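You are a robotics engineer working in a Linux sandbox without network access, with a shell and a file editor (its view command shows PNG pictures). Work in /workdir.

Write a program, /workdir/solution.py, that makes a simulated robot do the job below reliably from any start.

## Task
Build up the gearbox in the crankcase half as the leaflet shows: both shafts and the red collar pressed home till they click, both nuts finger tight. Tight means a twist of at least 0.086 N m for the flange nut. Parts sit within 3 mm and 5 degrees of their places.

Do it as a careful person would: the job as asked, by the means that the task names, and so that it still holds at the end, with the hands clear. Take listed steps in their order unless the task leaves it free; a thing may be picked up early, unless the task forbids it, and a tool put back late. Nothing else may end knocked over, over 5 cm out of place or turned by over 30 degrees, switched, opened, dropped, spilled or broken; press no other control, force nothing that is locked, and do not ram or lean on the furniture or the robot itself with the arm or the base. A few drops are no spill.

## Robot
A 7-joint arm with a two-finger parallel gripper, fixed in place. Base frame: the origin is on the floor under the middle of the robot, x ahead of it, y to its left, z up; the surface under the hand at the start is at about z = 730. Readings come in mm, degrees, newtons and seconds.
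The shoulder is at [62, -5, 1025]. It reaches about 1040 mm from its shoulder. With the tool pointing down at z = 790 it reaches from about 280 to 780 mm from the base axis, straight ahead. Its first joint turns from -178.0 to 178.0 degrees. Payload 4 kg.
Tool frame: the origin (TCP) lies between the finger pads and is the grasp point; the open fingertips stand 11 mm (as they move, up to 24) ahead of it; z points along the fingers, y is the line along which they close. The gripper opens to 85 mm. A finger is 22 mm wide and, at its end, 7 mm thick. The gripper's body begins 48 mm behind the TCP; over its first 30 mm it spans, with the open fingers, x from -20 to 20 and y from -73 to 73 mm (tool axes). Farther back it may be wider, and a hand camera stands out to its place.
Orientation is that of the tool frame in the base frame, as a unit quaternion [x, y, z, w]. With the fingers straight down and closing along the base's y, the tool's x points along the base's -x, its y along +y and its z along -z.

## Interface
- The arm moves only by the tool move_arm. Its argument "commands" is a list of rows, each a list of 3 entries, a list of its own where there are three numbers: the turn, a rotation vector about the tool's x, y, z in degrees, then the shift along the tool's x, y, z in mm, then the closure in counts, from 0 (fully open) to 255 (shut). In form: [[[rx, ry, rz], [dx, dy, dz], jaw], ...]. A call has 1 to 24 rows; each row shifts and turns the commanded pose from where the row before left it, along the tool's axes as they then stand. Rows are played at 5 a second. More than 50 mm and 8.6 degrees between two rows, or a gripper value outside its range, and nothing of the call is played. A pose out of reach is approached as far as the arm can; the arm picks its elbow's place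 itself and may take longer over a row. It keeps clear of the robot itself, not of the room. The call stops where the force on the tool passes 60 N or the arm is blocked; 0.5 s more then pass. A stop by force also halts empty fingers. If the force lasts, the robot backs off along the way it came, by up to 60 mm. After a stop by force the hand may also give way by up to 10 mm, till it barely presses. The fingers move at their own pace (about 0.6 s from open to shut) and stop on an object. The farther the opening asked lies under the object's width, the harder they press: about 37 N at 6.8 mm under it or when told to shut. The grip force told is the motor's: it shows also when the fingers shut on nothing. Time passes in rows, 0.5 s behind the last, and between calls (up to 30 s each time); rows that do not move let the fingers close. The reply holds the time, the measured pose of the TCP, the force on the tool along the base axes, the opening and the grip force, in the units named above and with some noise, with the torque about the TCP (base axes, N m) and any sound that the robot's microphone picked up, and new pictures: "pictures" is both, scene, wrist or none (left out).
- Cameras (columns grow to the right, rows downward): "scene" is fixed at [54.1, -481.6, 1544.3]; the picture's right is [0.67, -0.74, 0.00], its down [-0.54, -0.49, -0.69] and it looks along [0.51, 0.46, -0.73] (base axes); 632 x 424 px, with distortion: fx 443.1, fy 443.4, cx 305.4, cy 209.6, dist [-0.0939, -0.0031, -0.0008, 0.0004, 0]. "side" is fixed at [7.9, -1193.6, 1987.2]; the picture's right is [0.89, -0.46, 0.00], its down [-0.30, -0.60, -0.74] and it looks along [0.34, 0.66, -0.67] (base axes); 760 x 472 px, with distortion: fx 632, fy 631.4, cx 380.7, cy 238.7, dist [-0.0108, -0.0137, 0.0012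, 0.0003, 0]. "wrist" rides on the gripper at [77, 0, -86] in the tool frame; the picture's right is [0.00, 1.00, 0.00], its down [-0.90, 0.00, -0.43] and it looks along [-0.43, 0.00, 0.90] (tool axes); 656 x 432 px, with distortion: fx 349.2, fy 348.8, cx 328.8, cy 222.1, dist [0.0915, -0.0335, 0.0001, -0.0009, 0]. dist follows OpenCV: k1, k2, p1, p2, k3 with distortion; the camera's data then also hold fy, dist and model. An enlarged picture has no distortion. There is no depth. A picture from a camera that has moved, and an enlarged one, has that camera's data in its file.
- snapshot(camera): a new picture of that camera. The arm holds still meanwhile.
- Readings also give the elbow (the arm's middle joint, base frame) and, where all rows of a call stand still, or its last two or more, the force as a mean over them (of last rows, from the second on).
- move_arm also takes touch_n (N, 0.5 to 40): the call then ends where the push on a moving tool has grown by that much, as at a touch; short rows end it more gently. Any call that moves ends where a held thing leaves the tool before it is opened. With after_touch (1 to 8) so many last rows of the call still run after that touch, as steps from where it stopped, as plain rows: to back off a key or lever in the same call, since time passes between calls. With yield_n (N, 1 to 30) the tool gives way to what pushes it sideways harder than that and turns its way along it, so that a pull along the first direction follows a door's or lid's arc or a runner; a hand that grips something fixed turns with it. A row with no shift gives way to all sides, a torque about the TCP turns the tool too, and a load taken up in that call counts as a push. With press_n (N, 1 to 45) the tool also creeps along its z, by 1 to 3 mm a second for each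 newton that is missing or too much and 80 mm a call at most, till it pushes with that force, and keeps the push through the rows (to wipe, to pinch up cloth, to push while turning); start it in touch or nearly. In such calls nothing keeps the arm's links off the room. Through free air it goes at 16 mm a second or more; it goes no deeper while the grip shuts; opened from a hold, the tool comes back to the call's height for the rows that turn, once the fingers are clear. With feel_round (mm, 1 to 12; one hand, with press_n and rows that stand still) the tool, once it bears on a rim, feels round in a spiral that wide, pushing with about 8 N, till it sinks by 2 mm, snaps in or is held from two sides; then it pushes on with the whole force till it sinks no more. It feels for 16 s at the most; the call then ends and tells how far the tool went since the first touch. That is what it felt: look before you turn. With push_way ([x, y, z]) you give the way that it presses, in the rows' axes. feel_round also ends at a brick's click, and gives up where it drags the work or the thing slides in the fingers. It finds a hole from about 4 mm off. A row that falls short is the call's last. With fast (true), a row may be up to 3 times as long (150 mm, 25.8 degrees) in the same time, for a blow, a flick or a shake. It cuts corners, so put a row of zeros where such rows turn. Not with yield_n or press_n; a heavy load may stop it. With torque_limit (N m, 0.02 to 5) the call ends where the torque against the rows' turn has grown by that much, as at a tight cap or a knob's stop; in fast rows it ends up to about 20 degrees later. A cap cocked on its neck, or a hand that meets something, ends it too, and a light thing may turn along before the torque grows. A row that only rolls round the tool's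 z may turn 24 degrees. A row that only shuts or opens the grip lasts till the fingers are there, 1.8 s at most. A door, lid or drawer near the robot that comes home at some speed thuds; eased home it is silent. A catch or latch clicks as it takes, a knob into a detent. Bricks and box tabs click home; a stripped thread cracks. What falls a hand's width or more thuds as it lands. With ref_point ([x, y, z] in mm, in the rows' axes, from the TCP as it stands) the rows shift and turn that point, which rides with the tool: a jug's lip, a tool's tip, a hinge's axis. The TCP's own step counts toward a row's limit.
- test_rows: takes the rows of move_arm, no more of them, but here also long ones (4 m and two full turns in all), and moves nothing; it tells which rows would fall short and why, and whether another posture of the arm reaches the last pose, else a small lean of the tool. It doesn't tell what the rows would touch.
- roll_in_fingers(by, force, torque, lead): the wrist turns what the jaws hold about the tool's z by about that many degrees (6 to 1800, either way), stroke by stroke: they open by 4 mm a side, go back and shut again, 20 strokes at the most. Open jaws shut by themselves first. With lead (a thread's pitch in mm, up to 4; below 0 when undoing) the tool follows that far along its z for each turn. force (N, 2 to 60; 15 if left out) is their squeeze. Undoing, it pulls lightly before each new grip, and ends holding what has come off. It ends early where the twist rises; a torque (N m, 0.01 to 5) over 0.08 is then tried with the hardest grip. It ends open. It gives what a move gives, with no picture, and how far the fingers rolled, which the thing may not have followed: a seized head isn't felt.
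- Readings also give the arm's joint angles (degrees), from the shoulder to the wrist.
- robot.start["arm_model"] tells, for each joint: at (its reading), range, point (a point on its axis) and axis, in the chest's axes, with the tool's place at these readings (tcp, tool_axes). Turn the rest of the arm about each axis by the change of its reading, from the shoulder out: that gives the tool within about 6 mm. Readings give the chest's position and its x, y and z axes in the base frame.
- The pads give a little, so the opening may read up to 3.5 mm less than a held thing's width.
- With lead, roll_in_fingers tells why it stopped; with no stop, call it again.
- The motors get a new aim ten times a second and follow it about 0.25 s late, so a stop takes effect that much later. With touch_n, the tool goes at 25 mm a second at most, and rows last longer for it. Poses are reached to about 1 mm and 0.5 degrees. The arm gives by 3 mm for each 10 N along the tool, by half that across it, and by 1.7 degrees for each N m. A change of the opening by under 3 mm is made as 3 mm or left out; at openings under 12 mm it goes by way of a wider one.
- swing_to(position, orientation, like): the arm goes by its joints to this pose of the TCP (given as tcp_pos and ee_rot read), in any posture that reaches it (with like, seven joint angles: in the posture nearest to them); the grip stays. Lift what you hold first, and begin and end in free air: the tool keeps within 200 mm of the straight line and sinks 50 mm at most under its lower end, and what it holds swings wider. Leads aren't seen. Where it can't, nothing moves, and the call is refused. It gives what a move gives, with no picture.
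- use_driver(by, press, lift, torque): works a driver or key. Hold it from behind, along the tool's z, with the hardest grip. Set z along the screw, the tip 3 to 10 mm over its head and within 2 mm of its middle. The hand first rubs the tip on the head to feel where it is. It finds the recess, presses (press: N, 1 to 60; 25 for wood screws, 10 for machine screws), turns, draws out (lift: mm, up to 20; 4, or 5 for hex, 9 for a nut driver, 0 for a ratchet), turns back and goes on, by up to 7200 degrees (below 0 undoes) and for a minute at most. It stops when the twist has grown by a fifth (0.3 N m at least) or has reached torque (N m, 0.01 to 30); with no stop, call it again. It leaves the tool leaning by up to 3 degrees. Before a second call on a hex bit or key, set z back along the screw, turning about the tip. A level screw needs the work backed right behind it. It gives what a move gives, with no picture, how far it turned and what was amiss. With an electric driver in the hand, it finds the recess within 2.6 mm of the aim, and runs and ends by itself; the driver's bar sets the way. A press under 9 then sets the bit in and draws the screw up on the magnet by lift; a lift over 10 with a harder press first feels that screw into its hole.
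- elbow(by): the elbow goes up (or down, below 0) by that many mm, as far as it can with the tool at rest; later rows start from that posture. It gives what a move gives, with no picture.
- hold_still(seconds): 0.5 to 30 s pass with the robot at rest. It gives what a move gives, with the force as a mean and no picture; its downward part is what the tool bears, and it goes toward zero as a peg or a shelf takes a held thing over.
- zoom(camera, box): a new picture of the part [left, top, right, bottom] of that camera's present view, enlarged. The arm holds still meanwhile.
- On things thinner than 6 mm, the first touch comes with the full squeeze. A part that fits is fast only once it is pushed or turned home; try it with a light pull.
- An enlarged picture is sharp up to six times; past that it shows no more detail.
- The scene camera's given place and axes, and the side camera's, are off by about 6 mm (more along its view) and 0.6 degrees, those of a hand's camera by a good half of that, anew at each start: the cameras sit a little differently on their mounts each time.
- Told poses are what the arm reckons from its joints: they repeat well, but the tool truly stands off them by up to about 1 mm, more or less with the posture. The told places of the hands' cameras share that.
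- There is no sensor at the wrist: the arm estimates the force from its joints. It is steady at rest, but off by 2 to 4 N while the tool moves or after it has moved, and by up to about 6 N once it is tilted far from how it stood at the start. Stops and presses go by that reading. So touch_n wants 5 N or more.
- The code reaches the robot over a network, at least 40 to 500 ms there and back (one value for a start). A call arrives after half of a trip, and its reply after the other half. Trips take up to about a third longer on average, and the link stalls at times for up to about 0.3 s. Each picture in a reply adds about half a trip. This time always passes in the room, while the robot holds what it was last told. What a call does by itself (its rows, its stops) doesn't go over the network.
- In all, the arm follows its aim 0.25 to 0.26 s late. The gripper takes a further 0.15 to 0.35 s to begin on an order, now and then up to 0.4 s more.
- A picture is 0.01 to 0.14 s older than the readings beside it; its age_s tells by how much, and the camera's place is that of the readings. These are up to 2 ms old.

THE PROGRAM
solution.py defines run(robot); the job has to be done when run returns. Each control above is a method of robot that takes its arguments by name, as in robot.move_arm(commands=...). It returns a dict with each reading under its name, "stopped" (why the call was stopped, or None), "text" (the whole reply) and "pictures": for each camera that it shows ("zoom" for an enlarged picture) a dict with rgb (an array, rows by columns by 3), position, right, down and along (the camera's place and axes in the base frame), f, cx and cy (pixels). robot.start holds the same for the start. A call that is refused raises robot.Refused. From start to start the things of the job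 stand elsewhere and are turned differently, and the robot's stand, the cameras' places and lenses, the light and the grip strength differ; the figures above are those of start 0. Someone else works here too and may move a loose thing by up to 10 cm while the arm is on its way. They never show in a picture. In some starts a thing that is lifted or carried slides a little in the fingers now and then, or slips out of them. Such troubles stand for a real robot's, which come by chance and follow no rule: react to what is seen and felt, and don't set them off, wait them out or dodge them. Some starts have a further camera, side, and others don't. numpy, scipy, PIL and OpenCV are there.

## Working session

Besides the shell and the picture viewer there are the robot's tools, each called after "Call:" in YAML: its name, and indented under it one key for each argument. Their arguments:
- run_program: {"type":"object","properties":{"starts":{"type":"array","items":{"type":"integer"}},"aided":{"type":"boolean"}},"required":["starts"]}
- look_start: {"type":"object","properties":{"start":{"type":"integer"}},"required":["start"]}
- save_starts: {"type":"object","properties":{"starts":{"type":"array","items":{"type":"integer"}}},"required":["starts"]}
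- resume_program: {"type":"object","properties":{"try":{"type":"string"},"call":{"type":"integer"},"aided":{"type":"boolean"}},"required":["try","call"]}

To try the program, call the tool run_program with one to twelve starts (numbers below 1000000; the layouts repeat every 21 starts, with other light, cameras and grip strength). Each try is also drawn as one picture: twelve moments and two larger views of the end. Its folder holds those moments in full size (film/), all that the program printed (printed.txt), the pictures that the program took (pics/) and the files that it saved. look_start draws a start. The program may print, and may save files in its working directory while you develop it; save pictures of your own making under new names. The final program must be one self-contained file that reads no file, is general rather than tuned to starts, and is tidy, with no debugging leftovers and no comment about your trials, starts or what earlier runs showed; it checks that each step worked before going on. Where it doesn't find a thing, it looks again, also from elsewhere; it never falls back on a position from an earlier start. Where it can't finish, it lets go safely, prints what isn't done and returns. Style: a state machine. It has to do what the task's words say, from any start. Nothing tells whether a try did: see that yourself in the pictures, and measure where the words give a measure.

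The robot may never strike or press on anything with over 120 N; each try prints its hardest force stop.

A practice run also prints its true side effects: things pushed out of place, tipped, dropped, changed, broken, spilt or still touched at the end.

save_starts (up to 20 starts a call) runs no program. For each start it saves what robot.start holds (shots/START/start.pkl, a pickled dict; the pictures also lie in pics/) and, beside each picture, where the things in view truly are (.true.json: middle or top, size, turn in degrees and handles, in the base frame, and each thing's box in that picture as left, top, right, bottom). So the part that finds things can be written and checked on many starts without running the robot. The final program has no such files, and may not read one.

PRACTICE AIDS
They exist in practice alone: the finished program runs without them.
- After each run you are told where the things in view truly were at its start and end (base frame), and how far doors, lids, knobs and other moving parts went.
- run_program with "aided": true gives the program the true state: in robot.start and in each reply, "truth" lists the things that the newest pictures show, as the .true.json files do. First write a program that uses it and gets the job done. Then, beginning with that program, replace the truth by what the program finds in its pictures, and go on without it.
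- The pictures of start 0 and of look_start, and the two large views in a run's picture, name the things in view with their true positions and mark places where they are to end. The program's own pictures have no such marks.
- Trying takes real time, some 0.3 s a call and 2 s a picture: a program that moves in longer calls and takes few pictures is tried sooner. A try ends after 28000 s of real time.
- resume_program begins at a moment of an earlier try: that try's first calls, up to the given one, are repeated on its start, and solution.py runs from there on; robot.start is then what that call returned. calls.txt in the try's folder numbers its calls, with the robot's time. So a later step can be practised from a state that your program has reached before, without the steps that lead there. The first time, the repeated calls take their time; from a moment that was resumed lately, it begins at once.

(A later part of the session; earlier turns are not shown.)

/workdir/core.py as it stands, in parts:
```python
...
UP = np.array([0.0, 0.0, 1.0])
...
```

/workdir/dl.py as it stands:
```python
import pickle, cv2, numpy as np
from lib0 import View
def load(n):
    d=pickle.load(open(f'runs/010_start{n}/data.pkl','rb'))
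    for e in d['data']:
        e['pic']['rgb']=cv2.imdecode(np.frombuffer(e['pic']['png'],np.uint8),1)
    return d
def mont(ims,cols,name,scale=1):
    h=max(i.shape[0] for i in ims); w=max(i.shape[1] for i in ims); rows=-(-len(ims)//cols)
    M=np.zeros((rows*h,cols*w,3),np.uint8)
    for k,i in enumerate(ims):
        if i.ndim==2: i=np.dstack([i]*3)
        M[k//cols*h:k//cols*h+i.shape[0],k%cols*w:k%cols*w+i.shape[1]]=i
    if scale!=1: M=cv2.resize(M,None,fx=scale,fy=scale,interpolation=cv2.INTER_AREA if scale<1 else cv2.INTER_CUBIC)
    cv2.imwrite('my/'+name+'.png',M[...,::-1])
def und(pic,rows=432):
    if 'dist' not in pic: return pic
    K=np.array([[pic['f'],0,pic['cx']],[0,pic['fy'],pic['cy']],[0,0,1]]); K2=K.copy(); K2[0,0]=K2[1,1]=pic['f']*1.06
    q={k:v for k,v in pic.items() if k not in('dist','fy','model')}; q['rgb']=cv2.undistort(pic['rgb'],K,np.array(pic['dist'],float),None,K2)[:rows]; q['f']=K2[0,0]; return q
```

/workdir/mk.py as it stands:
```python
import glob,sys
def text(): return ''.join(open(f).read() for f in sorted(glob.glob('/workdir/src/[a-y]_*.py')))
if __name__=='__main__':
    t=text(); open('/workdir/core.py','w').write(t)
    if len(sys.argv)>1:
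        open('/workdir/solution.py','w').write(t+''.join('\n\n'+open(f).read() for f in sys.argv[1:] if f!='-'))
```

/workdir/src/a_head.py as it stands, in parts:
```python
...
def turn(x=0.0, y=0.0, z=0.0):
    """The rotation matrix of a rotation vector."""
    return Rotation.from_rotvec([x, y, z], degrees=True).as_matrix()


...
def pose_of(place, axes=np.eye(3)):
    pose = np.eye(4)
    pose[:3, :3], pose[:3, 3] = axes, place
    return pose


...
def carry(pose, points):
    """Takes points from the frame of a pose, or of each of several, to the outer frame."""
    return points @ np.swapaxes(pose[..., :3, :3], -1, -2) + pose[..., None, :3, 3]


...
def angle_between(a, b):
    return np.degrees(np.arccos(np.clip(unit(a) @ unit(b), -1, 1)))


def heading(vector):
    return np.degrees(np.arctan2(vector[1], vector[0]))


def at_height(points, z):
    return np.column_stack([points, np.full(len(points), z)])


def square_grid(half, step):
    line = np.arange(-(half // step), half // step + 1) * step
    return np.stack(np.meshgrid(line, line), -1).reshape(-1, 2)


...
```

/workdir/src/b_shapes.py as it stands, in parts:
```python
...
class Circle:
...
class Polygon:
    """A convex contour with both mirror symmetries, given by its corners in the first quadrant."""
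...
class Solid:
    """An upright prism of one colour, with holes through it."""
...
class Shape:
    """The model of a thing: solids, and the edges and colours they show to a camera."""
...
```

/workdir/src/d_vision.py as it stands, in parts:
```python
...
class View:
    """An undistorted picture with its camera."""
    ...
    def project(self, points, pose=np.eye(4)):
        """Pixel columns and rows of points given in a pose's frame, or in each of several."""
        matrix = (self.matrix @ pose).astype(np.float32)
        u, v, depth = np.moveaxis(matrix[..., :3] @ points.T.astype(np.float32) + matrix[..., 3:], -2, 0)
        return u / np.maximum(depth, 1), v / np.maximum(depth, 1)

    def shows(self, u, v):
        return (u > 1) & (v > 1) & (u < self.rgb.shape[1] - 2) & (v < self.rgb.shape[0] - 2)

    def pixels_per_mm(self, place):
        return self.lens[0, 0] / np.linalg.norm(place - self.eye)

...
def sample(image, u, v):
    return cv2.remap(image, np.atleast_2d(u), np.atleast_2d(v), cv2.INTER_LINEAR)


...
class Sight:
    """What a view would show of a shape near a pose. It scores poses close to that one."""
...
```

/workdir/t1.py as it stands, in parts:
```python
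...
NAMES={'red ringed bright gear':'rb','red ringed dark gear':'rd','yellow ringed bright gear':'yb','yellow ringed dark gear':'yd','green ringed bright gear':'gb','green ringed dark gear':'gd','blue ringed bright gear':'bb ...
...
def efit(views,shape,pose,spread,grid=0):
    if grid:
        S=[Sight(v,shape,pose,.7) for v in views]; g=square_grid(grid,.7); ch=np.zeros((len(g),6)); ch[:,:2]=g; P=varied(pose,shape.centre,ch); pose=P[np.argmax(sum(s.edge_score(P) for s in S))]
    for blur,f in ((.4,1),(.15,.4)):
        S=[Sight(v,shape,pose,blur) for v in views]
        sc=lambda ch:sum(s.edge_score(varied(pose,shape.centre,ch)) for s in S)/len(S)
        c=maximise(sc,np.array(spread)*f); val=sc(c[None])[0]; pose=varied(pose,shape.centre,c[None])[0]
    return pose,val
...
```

View /workdir/my/ov2.png

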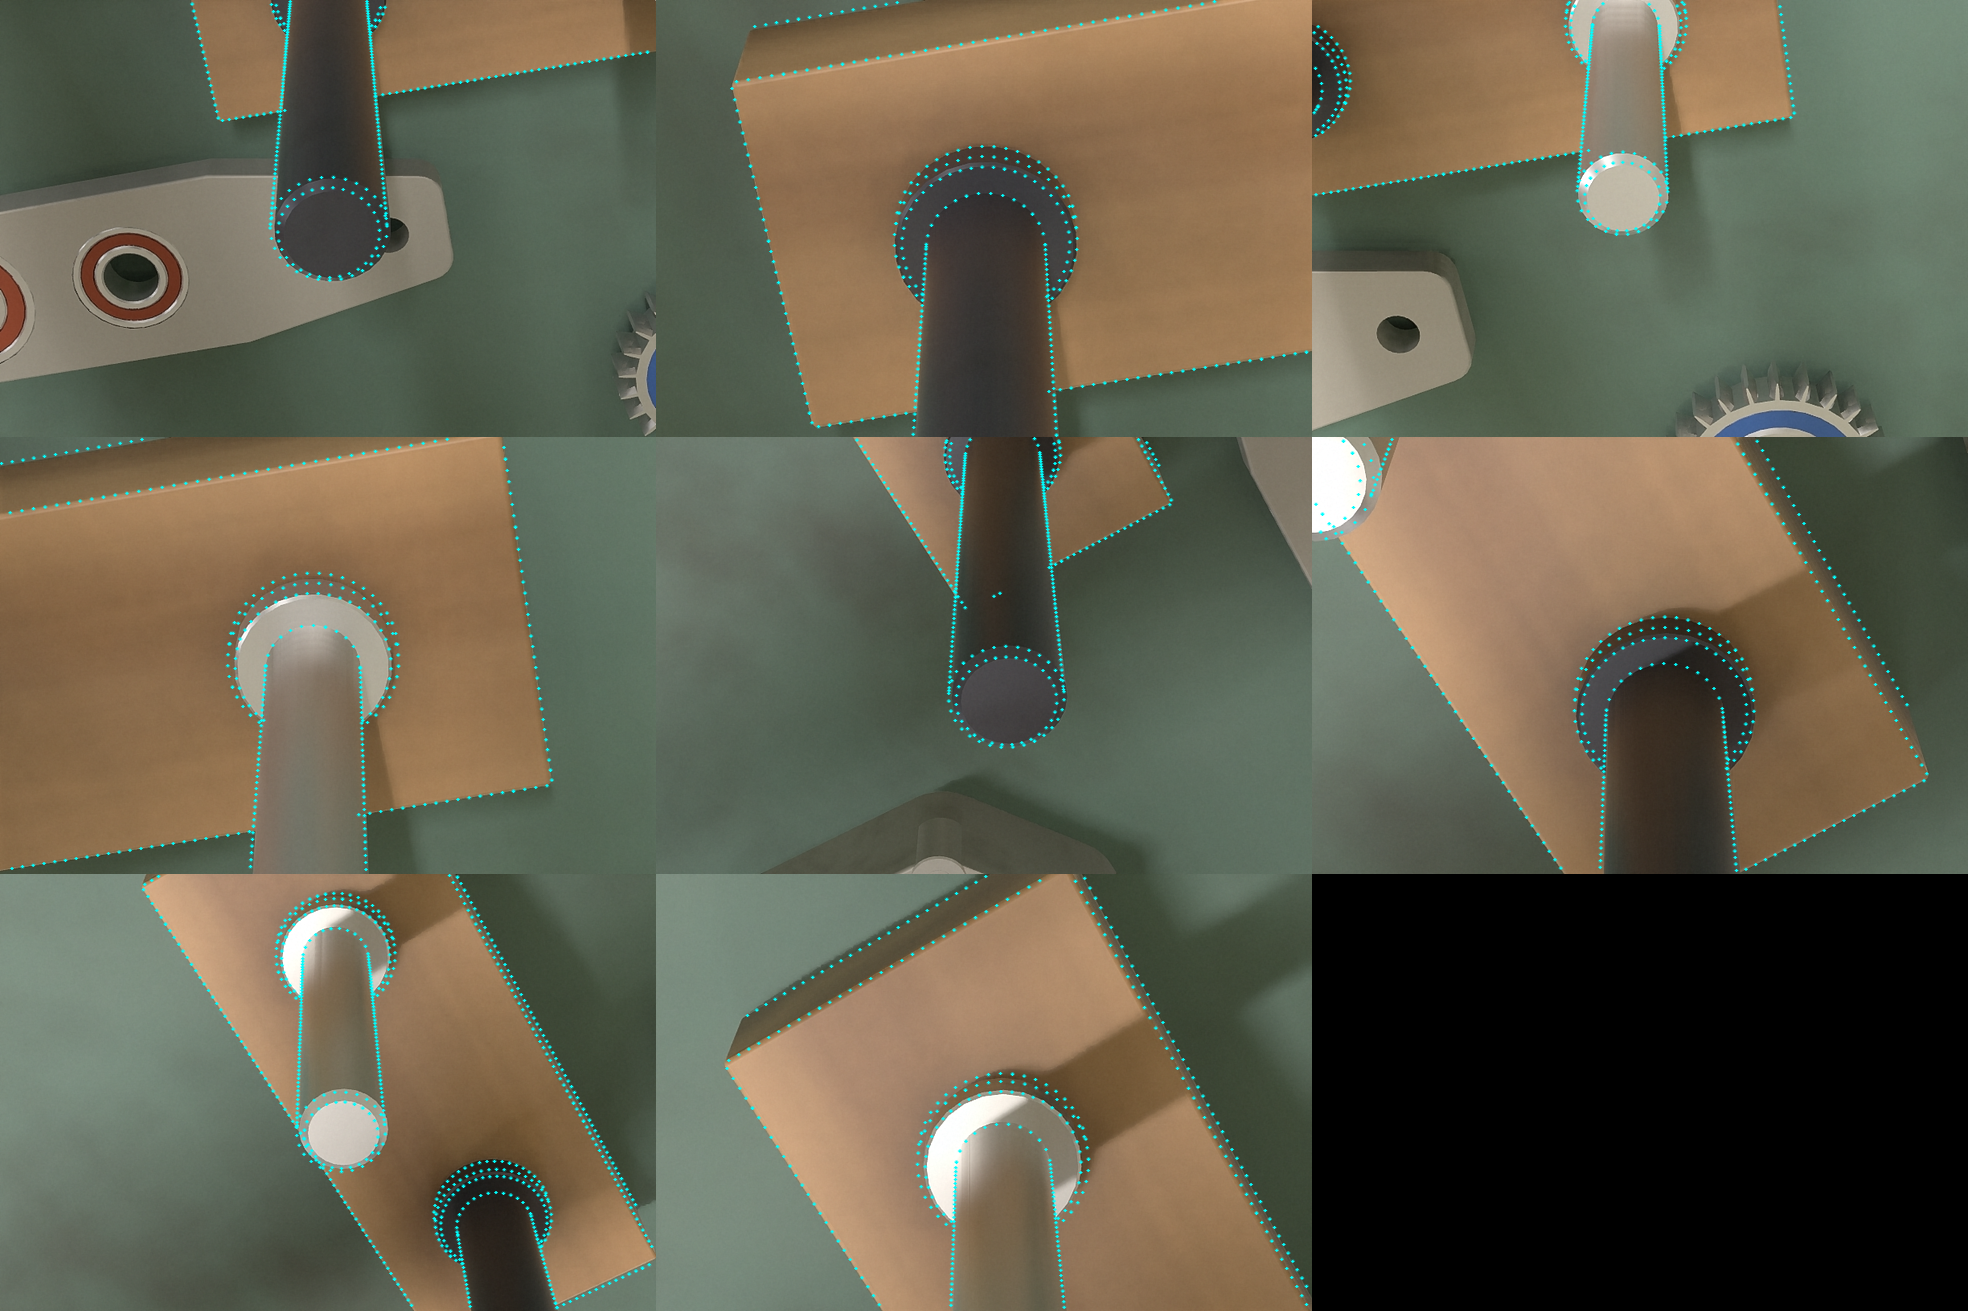

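```bash
cd /workdir; cat > src/c_parts.py <<'E'

def ring(colour, bore, radius, height):
    return Shape(Solid(colour, 0, height, Circle(radius, 1), [Circle(bore, 1)]))


def gear(steel, colour, bore, hub, band, root, tip):
    solids = [Solid(steel, 0, 12, Circle(hub, 1), [Circle(bore, 1)]),
              Solid(colour, 0.9, 11.1, Circle(band), [Circle(hub)])]
    if root > band + 1:
        solids.append(Solid(steel, 1, 11, Circle(root), [Circle(band)]))
    return Shape(*solids, step=1.3, radius=tip)


def shaft(steel, radius, shoulder, length, x=0.0, z=0.0):
    return [Solid(steel, z, z + length, Circle(radius, 1.2, (x, 0))),
            Solid(steel, z + 10, z + 16, Circle(shoulder, 0.5, (x, 0)), [Circle(radius, 0, (x, 0))])]


def bearing(x, bottom, top, *radii):
    bore, inner, outer, rim = (Circle(radius, 0, (x, 0)) for radius in radii)
    return [Solid("grey", bottom, top, inner, [bore]), Solid("red", bottom, top, outer, [inner]),
            Solid("grey", bottom, top, rim, [outer])]


def crankcase():
    hollow = Polygon((101.6, 35.8), (65.8, 60))
    solids = [Solid("grey", 0, 30.2, Polygon((107.6, 39.6), (68, 65.9)), [hollow]), Solid("grey", 0, 8, hollow)]
    solids += bearing(-21, 8, 25.9, 6.2, 9.3, 13.6, 20.4) + bearing(21, 8, 25.9, 7.6, 10.4, 14, 20.4)
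    solids += [Solid("grey", 0, 30.2, Circle(6.6, 0, corner)) for corner in Polygon((101.5, 37), (65.6, 60.8)).corners]
    for x in (-83, 83):
        solids += [Solid("grey", 8, 36, Circle(10.8, 0, (x, 0))), Solid("grey", 36, 114, Circle(4, 1, (x, 0)))]
    return Shape(*solids, step=2)


def bridge():
    holes = [Circle(radius, 0, (x, 0)) for radius, x in ((4.6, -83), (13.6, -21), (17.6, 21), (4.6, 83))]
    return Shape(Solid("grey", 0, 10, Polygon((97, 12.8), (45, 23)), holes),
                 *bearing(-21, 0, 10, 6.35, 8.6, 12, 13.6), *bearing(21, 0, 10, 7.85, 10.9, 15.3, 17.6), step=1.5)


SH = dict(
    rb=gear("grey", "red", 6.35, 8.85, 11.3, 11.5, 15.5),
    yb=gear("grey", "gold", 6.35, 11.85, 14.35, 14.5, 18.5),
    gb=gear("grey", "green", 6.35, 14.35, 17.25, 17.5, 21.5),
    bb=gear("grey", "blue", 6.35, 14.35, 18.85, 21.45, 25.5),
    rd=gear("dark", "red", 7.85, 15.85, 20.35, 25.45, 29.5),
    yd=gear("dark", "gold", 7.85, 15.85, 20.35, 22.45, 26.5),
    gd=gear("dark", "green", 7.85, 15.85, 19.3, 19.5, 23.5),
    bd=gear("dark", "blue", 7.85, 12.8, 15.3, 15.5, 19.5),
    small=ring("gold", 6.35, 9.5, 10), large=ring("gold", 7.85, 13, 10),
    tube=ring("grey", 4.5, 10.5, 55), seal=ring("dark", 7.85, 15, 8), collar=ring("red", 7.85, 12.5, 10),
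    sprocket=Shape(Solid("brass", 0, 10, Circle(13.9, 1), [Circle(7.85, 1)]), Solid("brass", 1.5, 8.5, Circle(22.1), [Circle(13.9)]), step=1.3, radius=29),
    nut=Shape(Solid("gold", 0, 2.7, Circle(8.5, 0.8), [Circle(4.3)]), Solid("gold", 2.7, 12, Polygon((7.5, 0), (3.75, 6.5)), [Circle(4.3)]), step=.7),
    case=crankcase(), bridge=bridge(),
    dshaft=Shape(*shaft("dark", 7.5, 11.5, 114)), bshaft=Shape(*shaft("grey", 6, 10, 88)),
    block=Shape(Solid("wood", 0, 22, Polygon((60, 25))), *shaft("dark", 7.5, 11.5, 114, 32, 12), *shaft("grey", 6, 10, 88, -32, 12), step=1.5),
)
E
python3 mk.py; cat > t5.py <<'E'
from t1 import *
from dl import und
def bundle(pics,pose,sh):
    obs=[]
    for pic in pics:
        v=View(pic); p,val=efit([v],sh,pose,[.5,.5,3,0,0,1],12); p,val=efit([v],sh,p,[.3,.3,2,.5,.5,.3])
        pts=Sight(v,sh,p,.2,most=60).points; obs.append((pic,pts,np.array(v.project(pts,p)),v.pixels_per_mm(p[:3,3]),val))
    def res(x):
        M=pose_of(x[:3],turn(*x[3:6])); P=pose_of([x[6],x[7],730],turn(z=x[8])); o=[]
        for pic,pts,uv,k,_ in obs:
            v=View(pic,M); q=carry(np.linalg.inv(v.pose)@P,pts)@v.lens.T; o.append(((q[:,:2]/q[:,2:]).T-uv).ravel()/k)
        return o
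    s=least_squares(lambda x:np.concatenate(res(x)),[0,0,0,0,0,0,*pose[:2,3],heading(pose[:3,0])],loss='soft_l1',f_scale=.3)
    return s.x,[round(float(np.sqrt(np.mean(r**2))),2) for r in res(s.x)],[round(float(o[4]),2) for o in obs]
if __name__=='__main__':
  C={}
  for n in range(1,13):
    d=load(n); c=[t for t in d['T'] if 'crank' in t['name']][0]; t=time.time()
    pics=[e['pic'] for e in d['data'] if e['tag']=='calib']
    x,r,vals=bundle(pics,pose_of([*c['centre'][:2],730],turn(z=c['yaw'])),SH['case']); C[n]=x
    print(n,x.round(2),c['centre'][:2],c['yaw'],r,min(vals),round(time.time()-t,1),flush=True)
  pickle.dump(C,open('my/cals.pkl','wb'))
E
python3 t5.py
```

```text
1 [ 1.4100e+00 -4.4000e-01 -6.8200e+00 -2.1000e-01  1.7000e-01 -3.7000e-01
  6.7371e+02 -3.3000e+00 -6.8460e+01] [674.0, -3.0] -69.0 [0.27, 0.16, 0.12, 0.31, 0.2, 0.35, 0.15] 1.16 2.9
2 [-1.4800e+00 -1.4000e-01 -4.6200e+00  6.0000e-02  9.0000e-02 -2.4000e-01
  6.1913e+02 -2.4040e+01 -9.1100e+01] [618.0, -23.0] -91.0 [0.58, 0.12, 0.3, 0.14, 0.65, 0.46, 0.53] 1.0 2.7
3 [-1.5600e+00  2.3600e+00  3.7700e+00  4.0000e-02  7.0000e-02  2.9000e-01
  6.1666e+02  1.2580e+01 -8.9570e+01] [619.0, 13.0] -90.0 [0.5, 0.1, 0.27, 0.15, 0.19, 0.41, 0.6] 1.05 2.5
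4 [-3.2400e+00 -1.0900e+00 -1.8700e+00  1.5000e-01 -0.0000e+00 -1.4000e-01
  6.2175e+02 -1.4960e+01 -8.9200e+01] [621.0, -15.0] -89.0 [0.48, 0.06, 0.17, 0.18, 0.55, 0.46, 0.49] 0.97 2.9
5 [ 2.8600e+00  9.0000e-01 -3.0800e+00 -1.3000e-01  2.7000e-01  2.3000e-01
  6.4296e+02  3.0050e+01 -8.9480e+01] [644.0, 31.0] -89.0 [0.58, 0.11, 0.3, 0.33, 0.21, 0.45, 0.16] 1.07 2.9
6 [-2.0400e+00  1.8300e+00 -1.7500e+00  3.0000e-02 -1.4000e-01 -5.0000e-02
  6.0428e+02  1.5800e+00 -9.0770e+01] [605.0, 1.0] -91.0 [0.46, 0.11, 0.44, 0.19, 0.67, 0.38, 0.59] 1.01 3.0
7 [ 1.5000e-01  8.8000e-01  1.2800e+00  6.0000e-02 -2.0000e-02  3.0000e-02
  6.2511e+02  1.2586e+02 -1.7949e+02] [624.0, 128.0] -180.0 [0.19, 0.18, 0.31, 0.18, 0.11, 0.12, 0.28] 1.09 2.7
8 [ 2.6000e+00  1.2100e+00 -4.2800e+00  5.0000e-02 -1.6000e-01 -2.3000e-01
  6.2017e+02  9.9380e+01 -9.0060e+01] [620.0, 100.0] -90.0 [0.58, 0.1, 0.32, 0.13, 0.24, 0.43, 0.11] 1.08 2.8
9 [ 4.6000e-01  4.2200e+00  8.1300e+00 -1.4000e-01 -4.0000e-02 -8.0000e-02
  5.9478e+02 -1.4332e+02 -8.3880e+01] [593.0, -144.0] -84.0 [0.23, 0.09, 0.28, 0.22, 0.43, 0.58, 0.48] 1.01 2.6
10 [-3.2200e+00  2.7900e+00  2.4700e+00 -5.0000e-02 -2.6000e-01 -1.3000e-01
  6.3642e+02  7.8000e+00 -9.0460e+01] [638.0, 8.0] -91.0 [0.63, 0.13, 0.37, 0.2, 0.11, 0.49, 0.55] 1.04 2.9
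11 [-2.810e+00  5.700e-01  1.570e+00  1.400e-01 -1.900e-01  3.400e-01
  6.200e+02  2.754e+01 -8.851e+01] [620.0, 27.0] -88.0 [0.59, 0.08, 0.22, 0.16, 0.35, 0.49, 0.43] 1.0 2.8
12 [ 2.2000e-01  5.1000e-01 -5.0800e+00  1.4000e-01 -2.6000e-01 -3.5000e-01
  5.9692e+02 -6.6500e+01 -1.7985e+02] [597.0, -66.0] -180.0 [0.42, 0.05, 0.2, 0.44, 0.22, 0.11, 0.19] 1.09 2.7
```

```bash
cd /workdir; cat > t6.py <<'E'
from t1 import *
np.set_printoptions(suppress=True,linewidth=200)
C=pickle.load(open('my/cals.pkl','rb'))
for n in range(1,13):
    d=load(n); x=C[n]; M=pose_of(x[:3],turn(*x[3:6])); P=pose_of([x[6],x[7],730],turn(z=x[8])); o=[]
    for e in d['data']:
        if e['tag']!='calib': continue
        v=View(e['pic'],M); p,val=efit([v],SH['case'],P,[.4,.4,0,0,0,.3]); o.append((p-P)[:2,3].round(2))
    print(n,*o)
    if n in(2,10):
        for e in d['data']:
            if e['tag']=='calib': v=View(e['pic']); print('    ',e['q'],(e['R'].T@(v.eye-e['p'])).round(2),e['pic']['age_s'])
E
python3 t6.py
```

```text
1 [-0.04 -0.13] [-0.03  0.14] [ 0.11 -0.03] [0.12 0.09] [-0.07  0.14] [ 0.   -0.14] [-0.12 -0.14]
2 [ 0.12 -0.05] [-0.08  0.1 ] [ 0.35 -0.07] [ 0.04 -0.15] [ 0.13 -0.02] [0.07 0.06] [ 0.29 -0.16]
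     [-10.1, 37.6, -15.7, 64.7, 10.2, 79.1, -94.4] [ 76.97  -0.49 -85.64] 0.109
     [-2.6, 43.0, -13.9, 74.8, 10.6, 63.7, -102.4] [ 76.57   0.18 -86.58] 0.118
     [-21.2, 47.0, -36.9, 75.5, 28.8, 66.6, -18.5] [ 76.83  -0.12 -85.84] 0.1
     [-28.9, 54.6, -57.5, 74.3, 45.3, 74.8, 61.7] [ 76.7   -0.14 -85.99] 0.129
     [-35.4, 54.8, -56.9, 73.2, 45.5, 74.7, 69.2] [ 77.03   0.31 -86.62] 0.108
     [-33.7, 49.4, -59.7, 61.5, 40.9, 88.8, 74.3] [ 77.08   0.03 -86.  ] 0.129
     [-42.9, 61.5, -65.6, 70.1, 34.5, 74.3, 77.1] [ 77.     0.02 -85.53] 0.109
3 [-0.    0.04] [-0.04  0.1 ] [0.02 0.17] [-0.02  0.09] [ 0.12 -0.18] [ 0.09 -0.07] [ 0.2  -0.13]
4 [ 0.2  -0.18] [-0.03  0.02] [-0.07  0.02] [0.08 0.  ] [-0.09 -0.05] [ 0.05 -0.18] [-0.03 -0.07]
5 [0.18 0.06] [0.05 0.04] [-0.07  0.11] [0.   0.22] [0.1  0.08] [ 0.13 -0.16] [0.03 0.06]
6 [ 0.1  -0.35] [-0.02 -0.05] [0.04 0.03] [ 0.16 -0.01] [ 0.16 -0.14] [ 0.07 -0.49] [ 0.08 -0.1 ]
7 [-0.04 -0.21] [-0.01  0.07] [0.19 0.1 ] [0.06 0.06] [0.05 0.06] [0.04 0.03] [-0.01 -0.31]
8 [-0.06 -0.04] [ 0.04 -0.03] [0.13 0.23] [-0.01  0.04] [ 0.24 -0.06] [-0.14  0.05] [ 0.06 -0.17]
9 [ 0.21 -0.04] [ 0.01 -0.03] [-0.15 -0.03] [0.17 0.11] [-0.25  0.08] [0.24 0.01] [-0.12 -0.37]
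10 [-0.42 -0.9 ] [0.02 0.06] [0.2  0.13] [ 0.08 -0.14] [0.09 0.11] [-0.11 -0.54] [0.06 0.01]
     [-9.3, 41.4, -22.2, 59.0, 14.7, 81.9, -99.7] [ 76.8    0.09 -86.65] 0.037
     [-3.0, 47.0, -21.5, 68.8, 16.5, 67.1, -108.6] [ 76.29  -0.41 -86.59] 0.03
     [-19.1, 51.4, -42.9, 69.3, 34.1, 71.7, -23.3] [ 76.9   -0.19 -86.7 ] 0.051
     [-24.7, 58.2, -60.9, 69.0, 49.3, 78.9, 58.4] [ 77.15   0.33 -86.47] 0.026
     [-31.8, 58.7, -61.9, 68.5, 50.2, 79.3, 65.2] [ 77.17   0.64 -86.46] 0.042
     [-29.8, 52.6, -64.2, 57.7, 45.9, 91.7, 70.2] [ 76.97   0.24 -86.76] 0.031
     [-38.7, 64.6, -69.8, 66.4, 39.5, 76.7, 71.8] [ 77.23   0.21 -86.32] 0.039
11 [ 0.14 -0.23] [-0.01  0.06] [0.13 0.03] [ 0.05 -0.13] [ 0.12 -0.13] [-0.04 -0.32] [-0.01  0.03]
12 [ 0.07 -0.  ] [-0.01 -0.05] [-0.06  0.01] [-0.13  0.25] [-0.05 -0.05] [0.09 0.05] [0.11 0.03]
```

```bash
cd /workdir; cat > t7.py <<'E'
from t1 import *
from dl import und
C=pickle.load(open('my/cals.pkl','rb')); S=[]
for n in range(1,13):
    d=load(n); x=C[n]; M=pose_of(x[:3],turn(*x[3:6])); P=pose_of([x[6],x[7],730],turn(z=x[8]))
    SV=[View(und(e['pic'],285),M) for e in d['data'] if e['tag']=='survey']
    g=at_height(square_grid(230,6)+[560,50],730); tb=[]
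    for v in SV:
        u,w=v.project(g); ok=v.shows(u,w); tb.append(sample(v.rgb,u[ok],w[ok])[0].astype(float))
    tint=np.median(np.vstack(tb),0); print(n,tint,[np.median(t,0)[1] for t in tb])
    things=[(NAMES[t['name']],pose_of([*t['centre'][:2],730])) for t in d['T'] if t['name'] in NAMES]
    def add(v,k,p,tag):
        s=Sight(v,SH[k],p,.3)
        for c,pts in s.patches.items(): S.append((n,tag,k,c,sample(v.rgb,*v.project(pts,p))[0].astype(float),tint))
    for v in SV:
        for k,p in things:
            if v.shows(*v.project(SH[k].centre[None],p))[0] and angle_between(v.eye-p[:3,3],UP)<35:
                q,_=efit([v],SH[k],p,[1,1,0,0,0,0]); add(v,k,q,'survey')
        add(v,'case',P,'survey')
    for t in tb: S.append((n,'survey','table','table',t[::8],tint))
    for e in d['data']:
        v=View(und(e['pic']),M)
        if e['tag']=='calib': add(v,'case',P,'zoom')
        if e['tag']=='look':
            k=NAMES[e['name']]; q,_=efit([v],SH[k],pose_of([*e['P'][:2],730]),[.5,.5,0,0,0,0],4); add(v,k,q,'zoom')
            S.append((n,'zoom','table','table',v.rgb[5::30,[20,60,600,640]].reshape(-1,3).astype(float),tint))
        if e['tag'] in('lift','hover') and e['w']>5:
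            k=NAMES[e['name']]; q,_=efit([v],SH[k],pose_of(e['p']-[0,0,e['dz']]),[.5,.5,.5,0,0,0],2); add(v,k,q,'hand')
pickle.dump(S,open('my/cols.pkl','wb'))
E
python3 t7.py; cat > t8.py <<'E'
import pickle,numpy as np,cv2
from dl import mont
S=pickle.load(open('my/cols.pkl','rb'))
COL=dict(table=(0,160,160),grey=(255,255,255),dark=(150,0,200),red=(255,0,0),gold=(255,200,0),brass=(200,120,60),green=(0,255,0),blue=(60,100,255))
out=[]
for tag in('survey','zoom','hand'):
    A=np.zeros((500,600,3),np.uint8); B=A.copy()
    for im,xs,ys in((A,np.arange(-.5,1.8,.25),np.arange(-1.5,1,.25)),(B,np.arange(-.5,1.8,.25),np.arange(-1.5,1,.25))):
        for x in xs: im[:,int((x+.6)*250)]=40+40*(x==0)
        for y in ys: im[int(np.clip((.9-y)*200,0,499))]=40+40*(y==0)
    for n,t,k,c,px,tint in S:
        if t!=tag: continue
        L=np.log((px+6)/(tint+6)); a=L[:,0]-L[:,1]; b=L[:,2]-L[:,1]; l=L[:,1]
        u=np.clip((a+.6)*250,0,599).astype(int); A[np.clip((.9-b)*200,0,499).astype(int),u]=COL[c]; B[np.clip((.9-l)*200,0,499).astype(int),u]=COL[c]
    out+=[A,B]
mont(out[::2]+out[1::2],3,'cols')
E
python3 t8.py
```

```text
Traceback (most recent call last):
  File "/workdir/t7.py", line 9, in <module>
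    u,w=v.project(g); ok=v.shows(u,w); tb.append(sample(v.rgb,u[ok],w[ok])[0].astype(float))
                                                 ~~~~~~^^^^^^^^^^^^^^^^^^^
  File "/workdir/core.py", line 303, in sample
    return cv2.remap(image, np.atleast_2d(u), np.atleast_2d(v), cv2.INTER_LINEAR)
           ~~~~~~~~~^^^^^^^^^^^^^^^^^^^^^^^^^^^^^^^^^^^^^^^^^^^^^^^^^^^^^^^^^^^^^
cv2.error: OpenCV(4.12.0) /io/opencv/modules/imgproc/src/imgwarp.cpp:1703: error: (-215:Assertion failed) !_map1.empty() in function 'remap'

Traceback (most recent call last):
  File "/workdir/t8.py", line 3, in <module>
    S=pickle.load(open('my/cols.pkl','rb'))
                  ~~~~^^^^^^^^^^^^^^^^^^^^
FileNotFoundError: [Errno 2] No such file or directory: 'my/cols.pkl'
```

View /workdir/my/cols.png

```text
The path /workdir/my/cols.png does not exist. Please provide a valid path.
```

```bash
cd /workdir; sed -i 's/ok=v.shows(u,w); tb.append/ok=v.shows(u,w); ok.any() and tb.append/' t7.py; python3 t7.py && python3 t8.py
```

```text
1 [ 94. 100.  80.] [np.float64(109.0), np.float64(99.0), np.float64(85.0)]
2 [106. 111.  88.] [np.float64(118.0), np.float64(107.0), np.float64(106.0)]
3 [113. 131. 112.] [np.float64(136.0), np.float64(128.0), np.float64(124.0)]
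4 [100. 108.  90.] [np.float64(120.0), np.float64(104.0), np.float64(110.0)]
5 [123. 135. 112.] [np.float64(140.0), np.float64(136.0), np.float64(115.0)]
6 [121. 136. 115.] [np.float64(143.0), np.float64(137.0), np.float64(119.0)]
7 [102. 117.  98.] [np.float64(116.0), np.float64(118.0), np.float64(112.0)]
8 [134. 146. 121.] [np.float64(153.0), np.float64(143.0), np.float64(141.5)]
9 [109. 121.  99.] [np.float64(117.0), np.float64(121.0), np.float64(125.0)]
10 [119. 130. 110.] [np.float64(131.0), np.float64(131.0), np.float64(116.0)]
11 [ 96. 110.  93.] [np.float64(116.0), np.float64(108.0), np.float64(100.0)]
12 [109. 122. 107.] [np.float64(134.0), np.float64(118.0), np.float64(124.0)]
```

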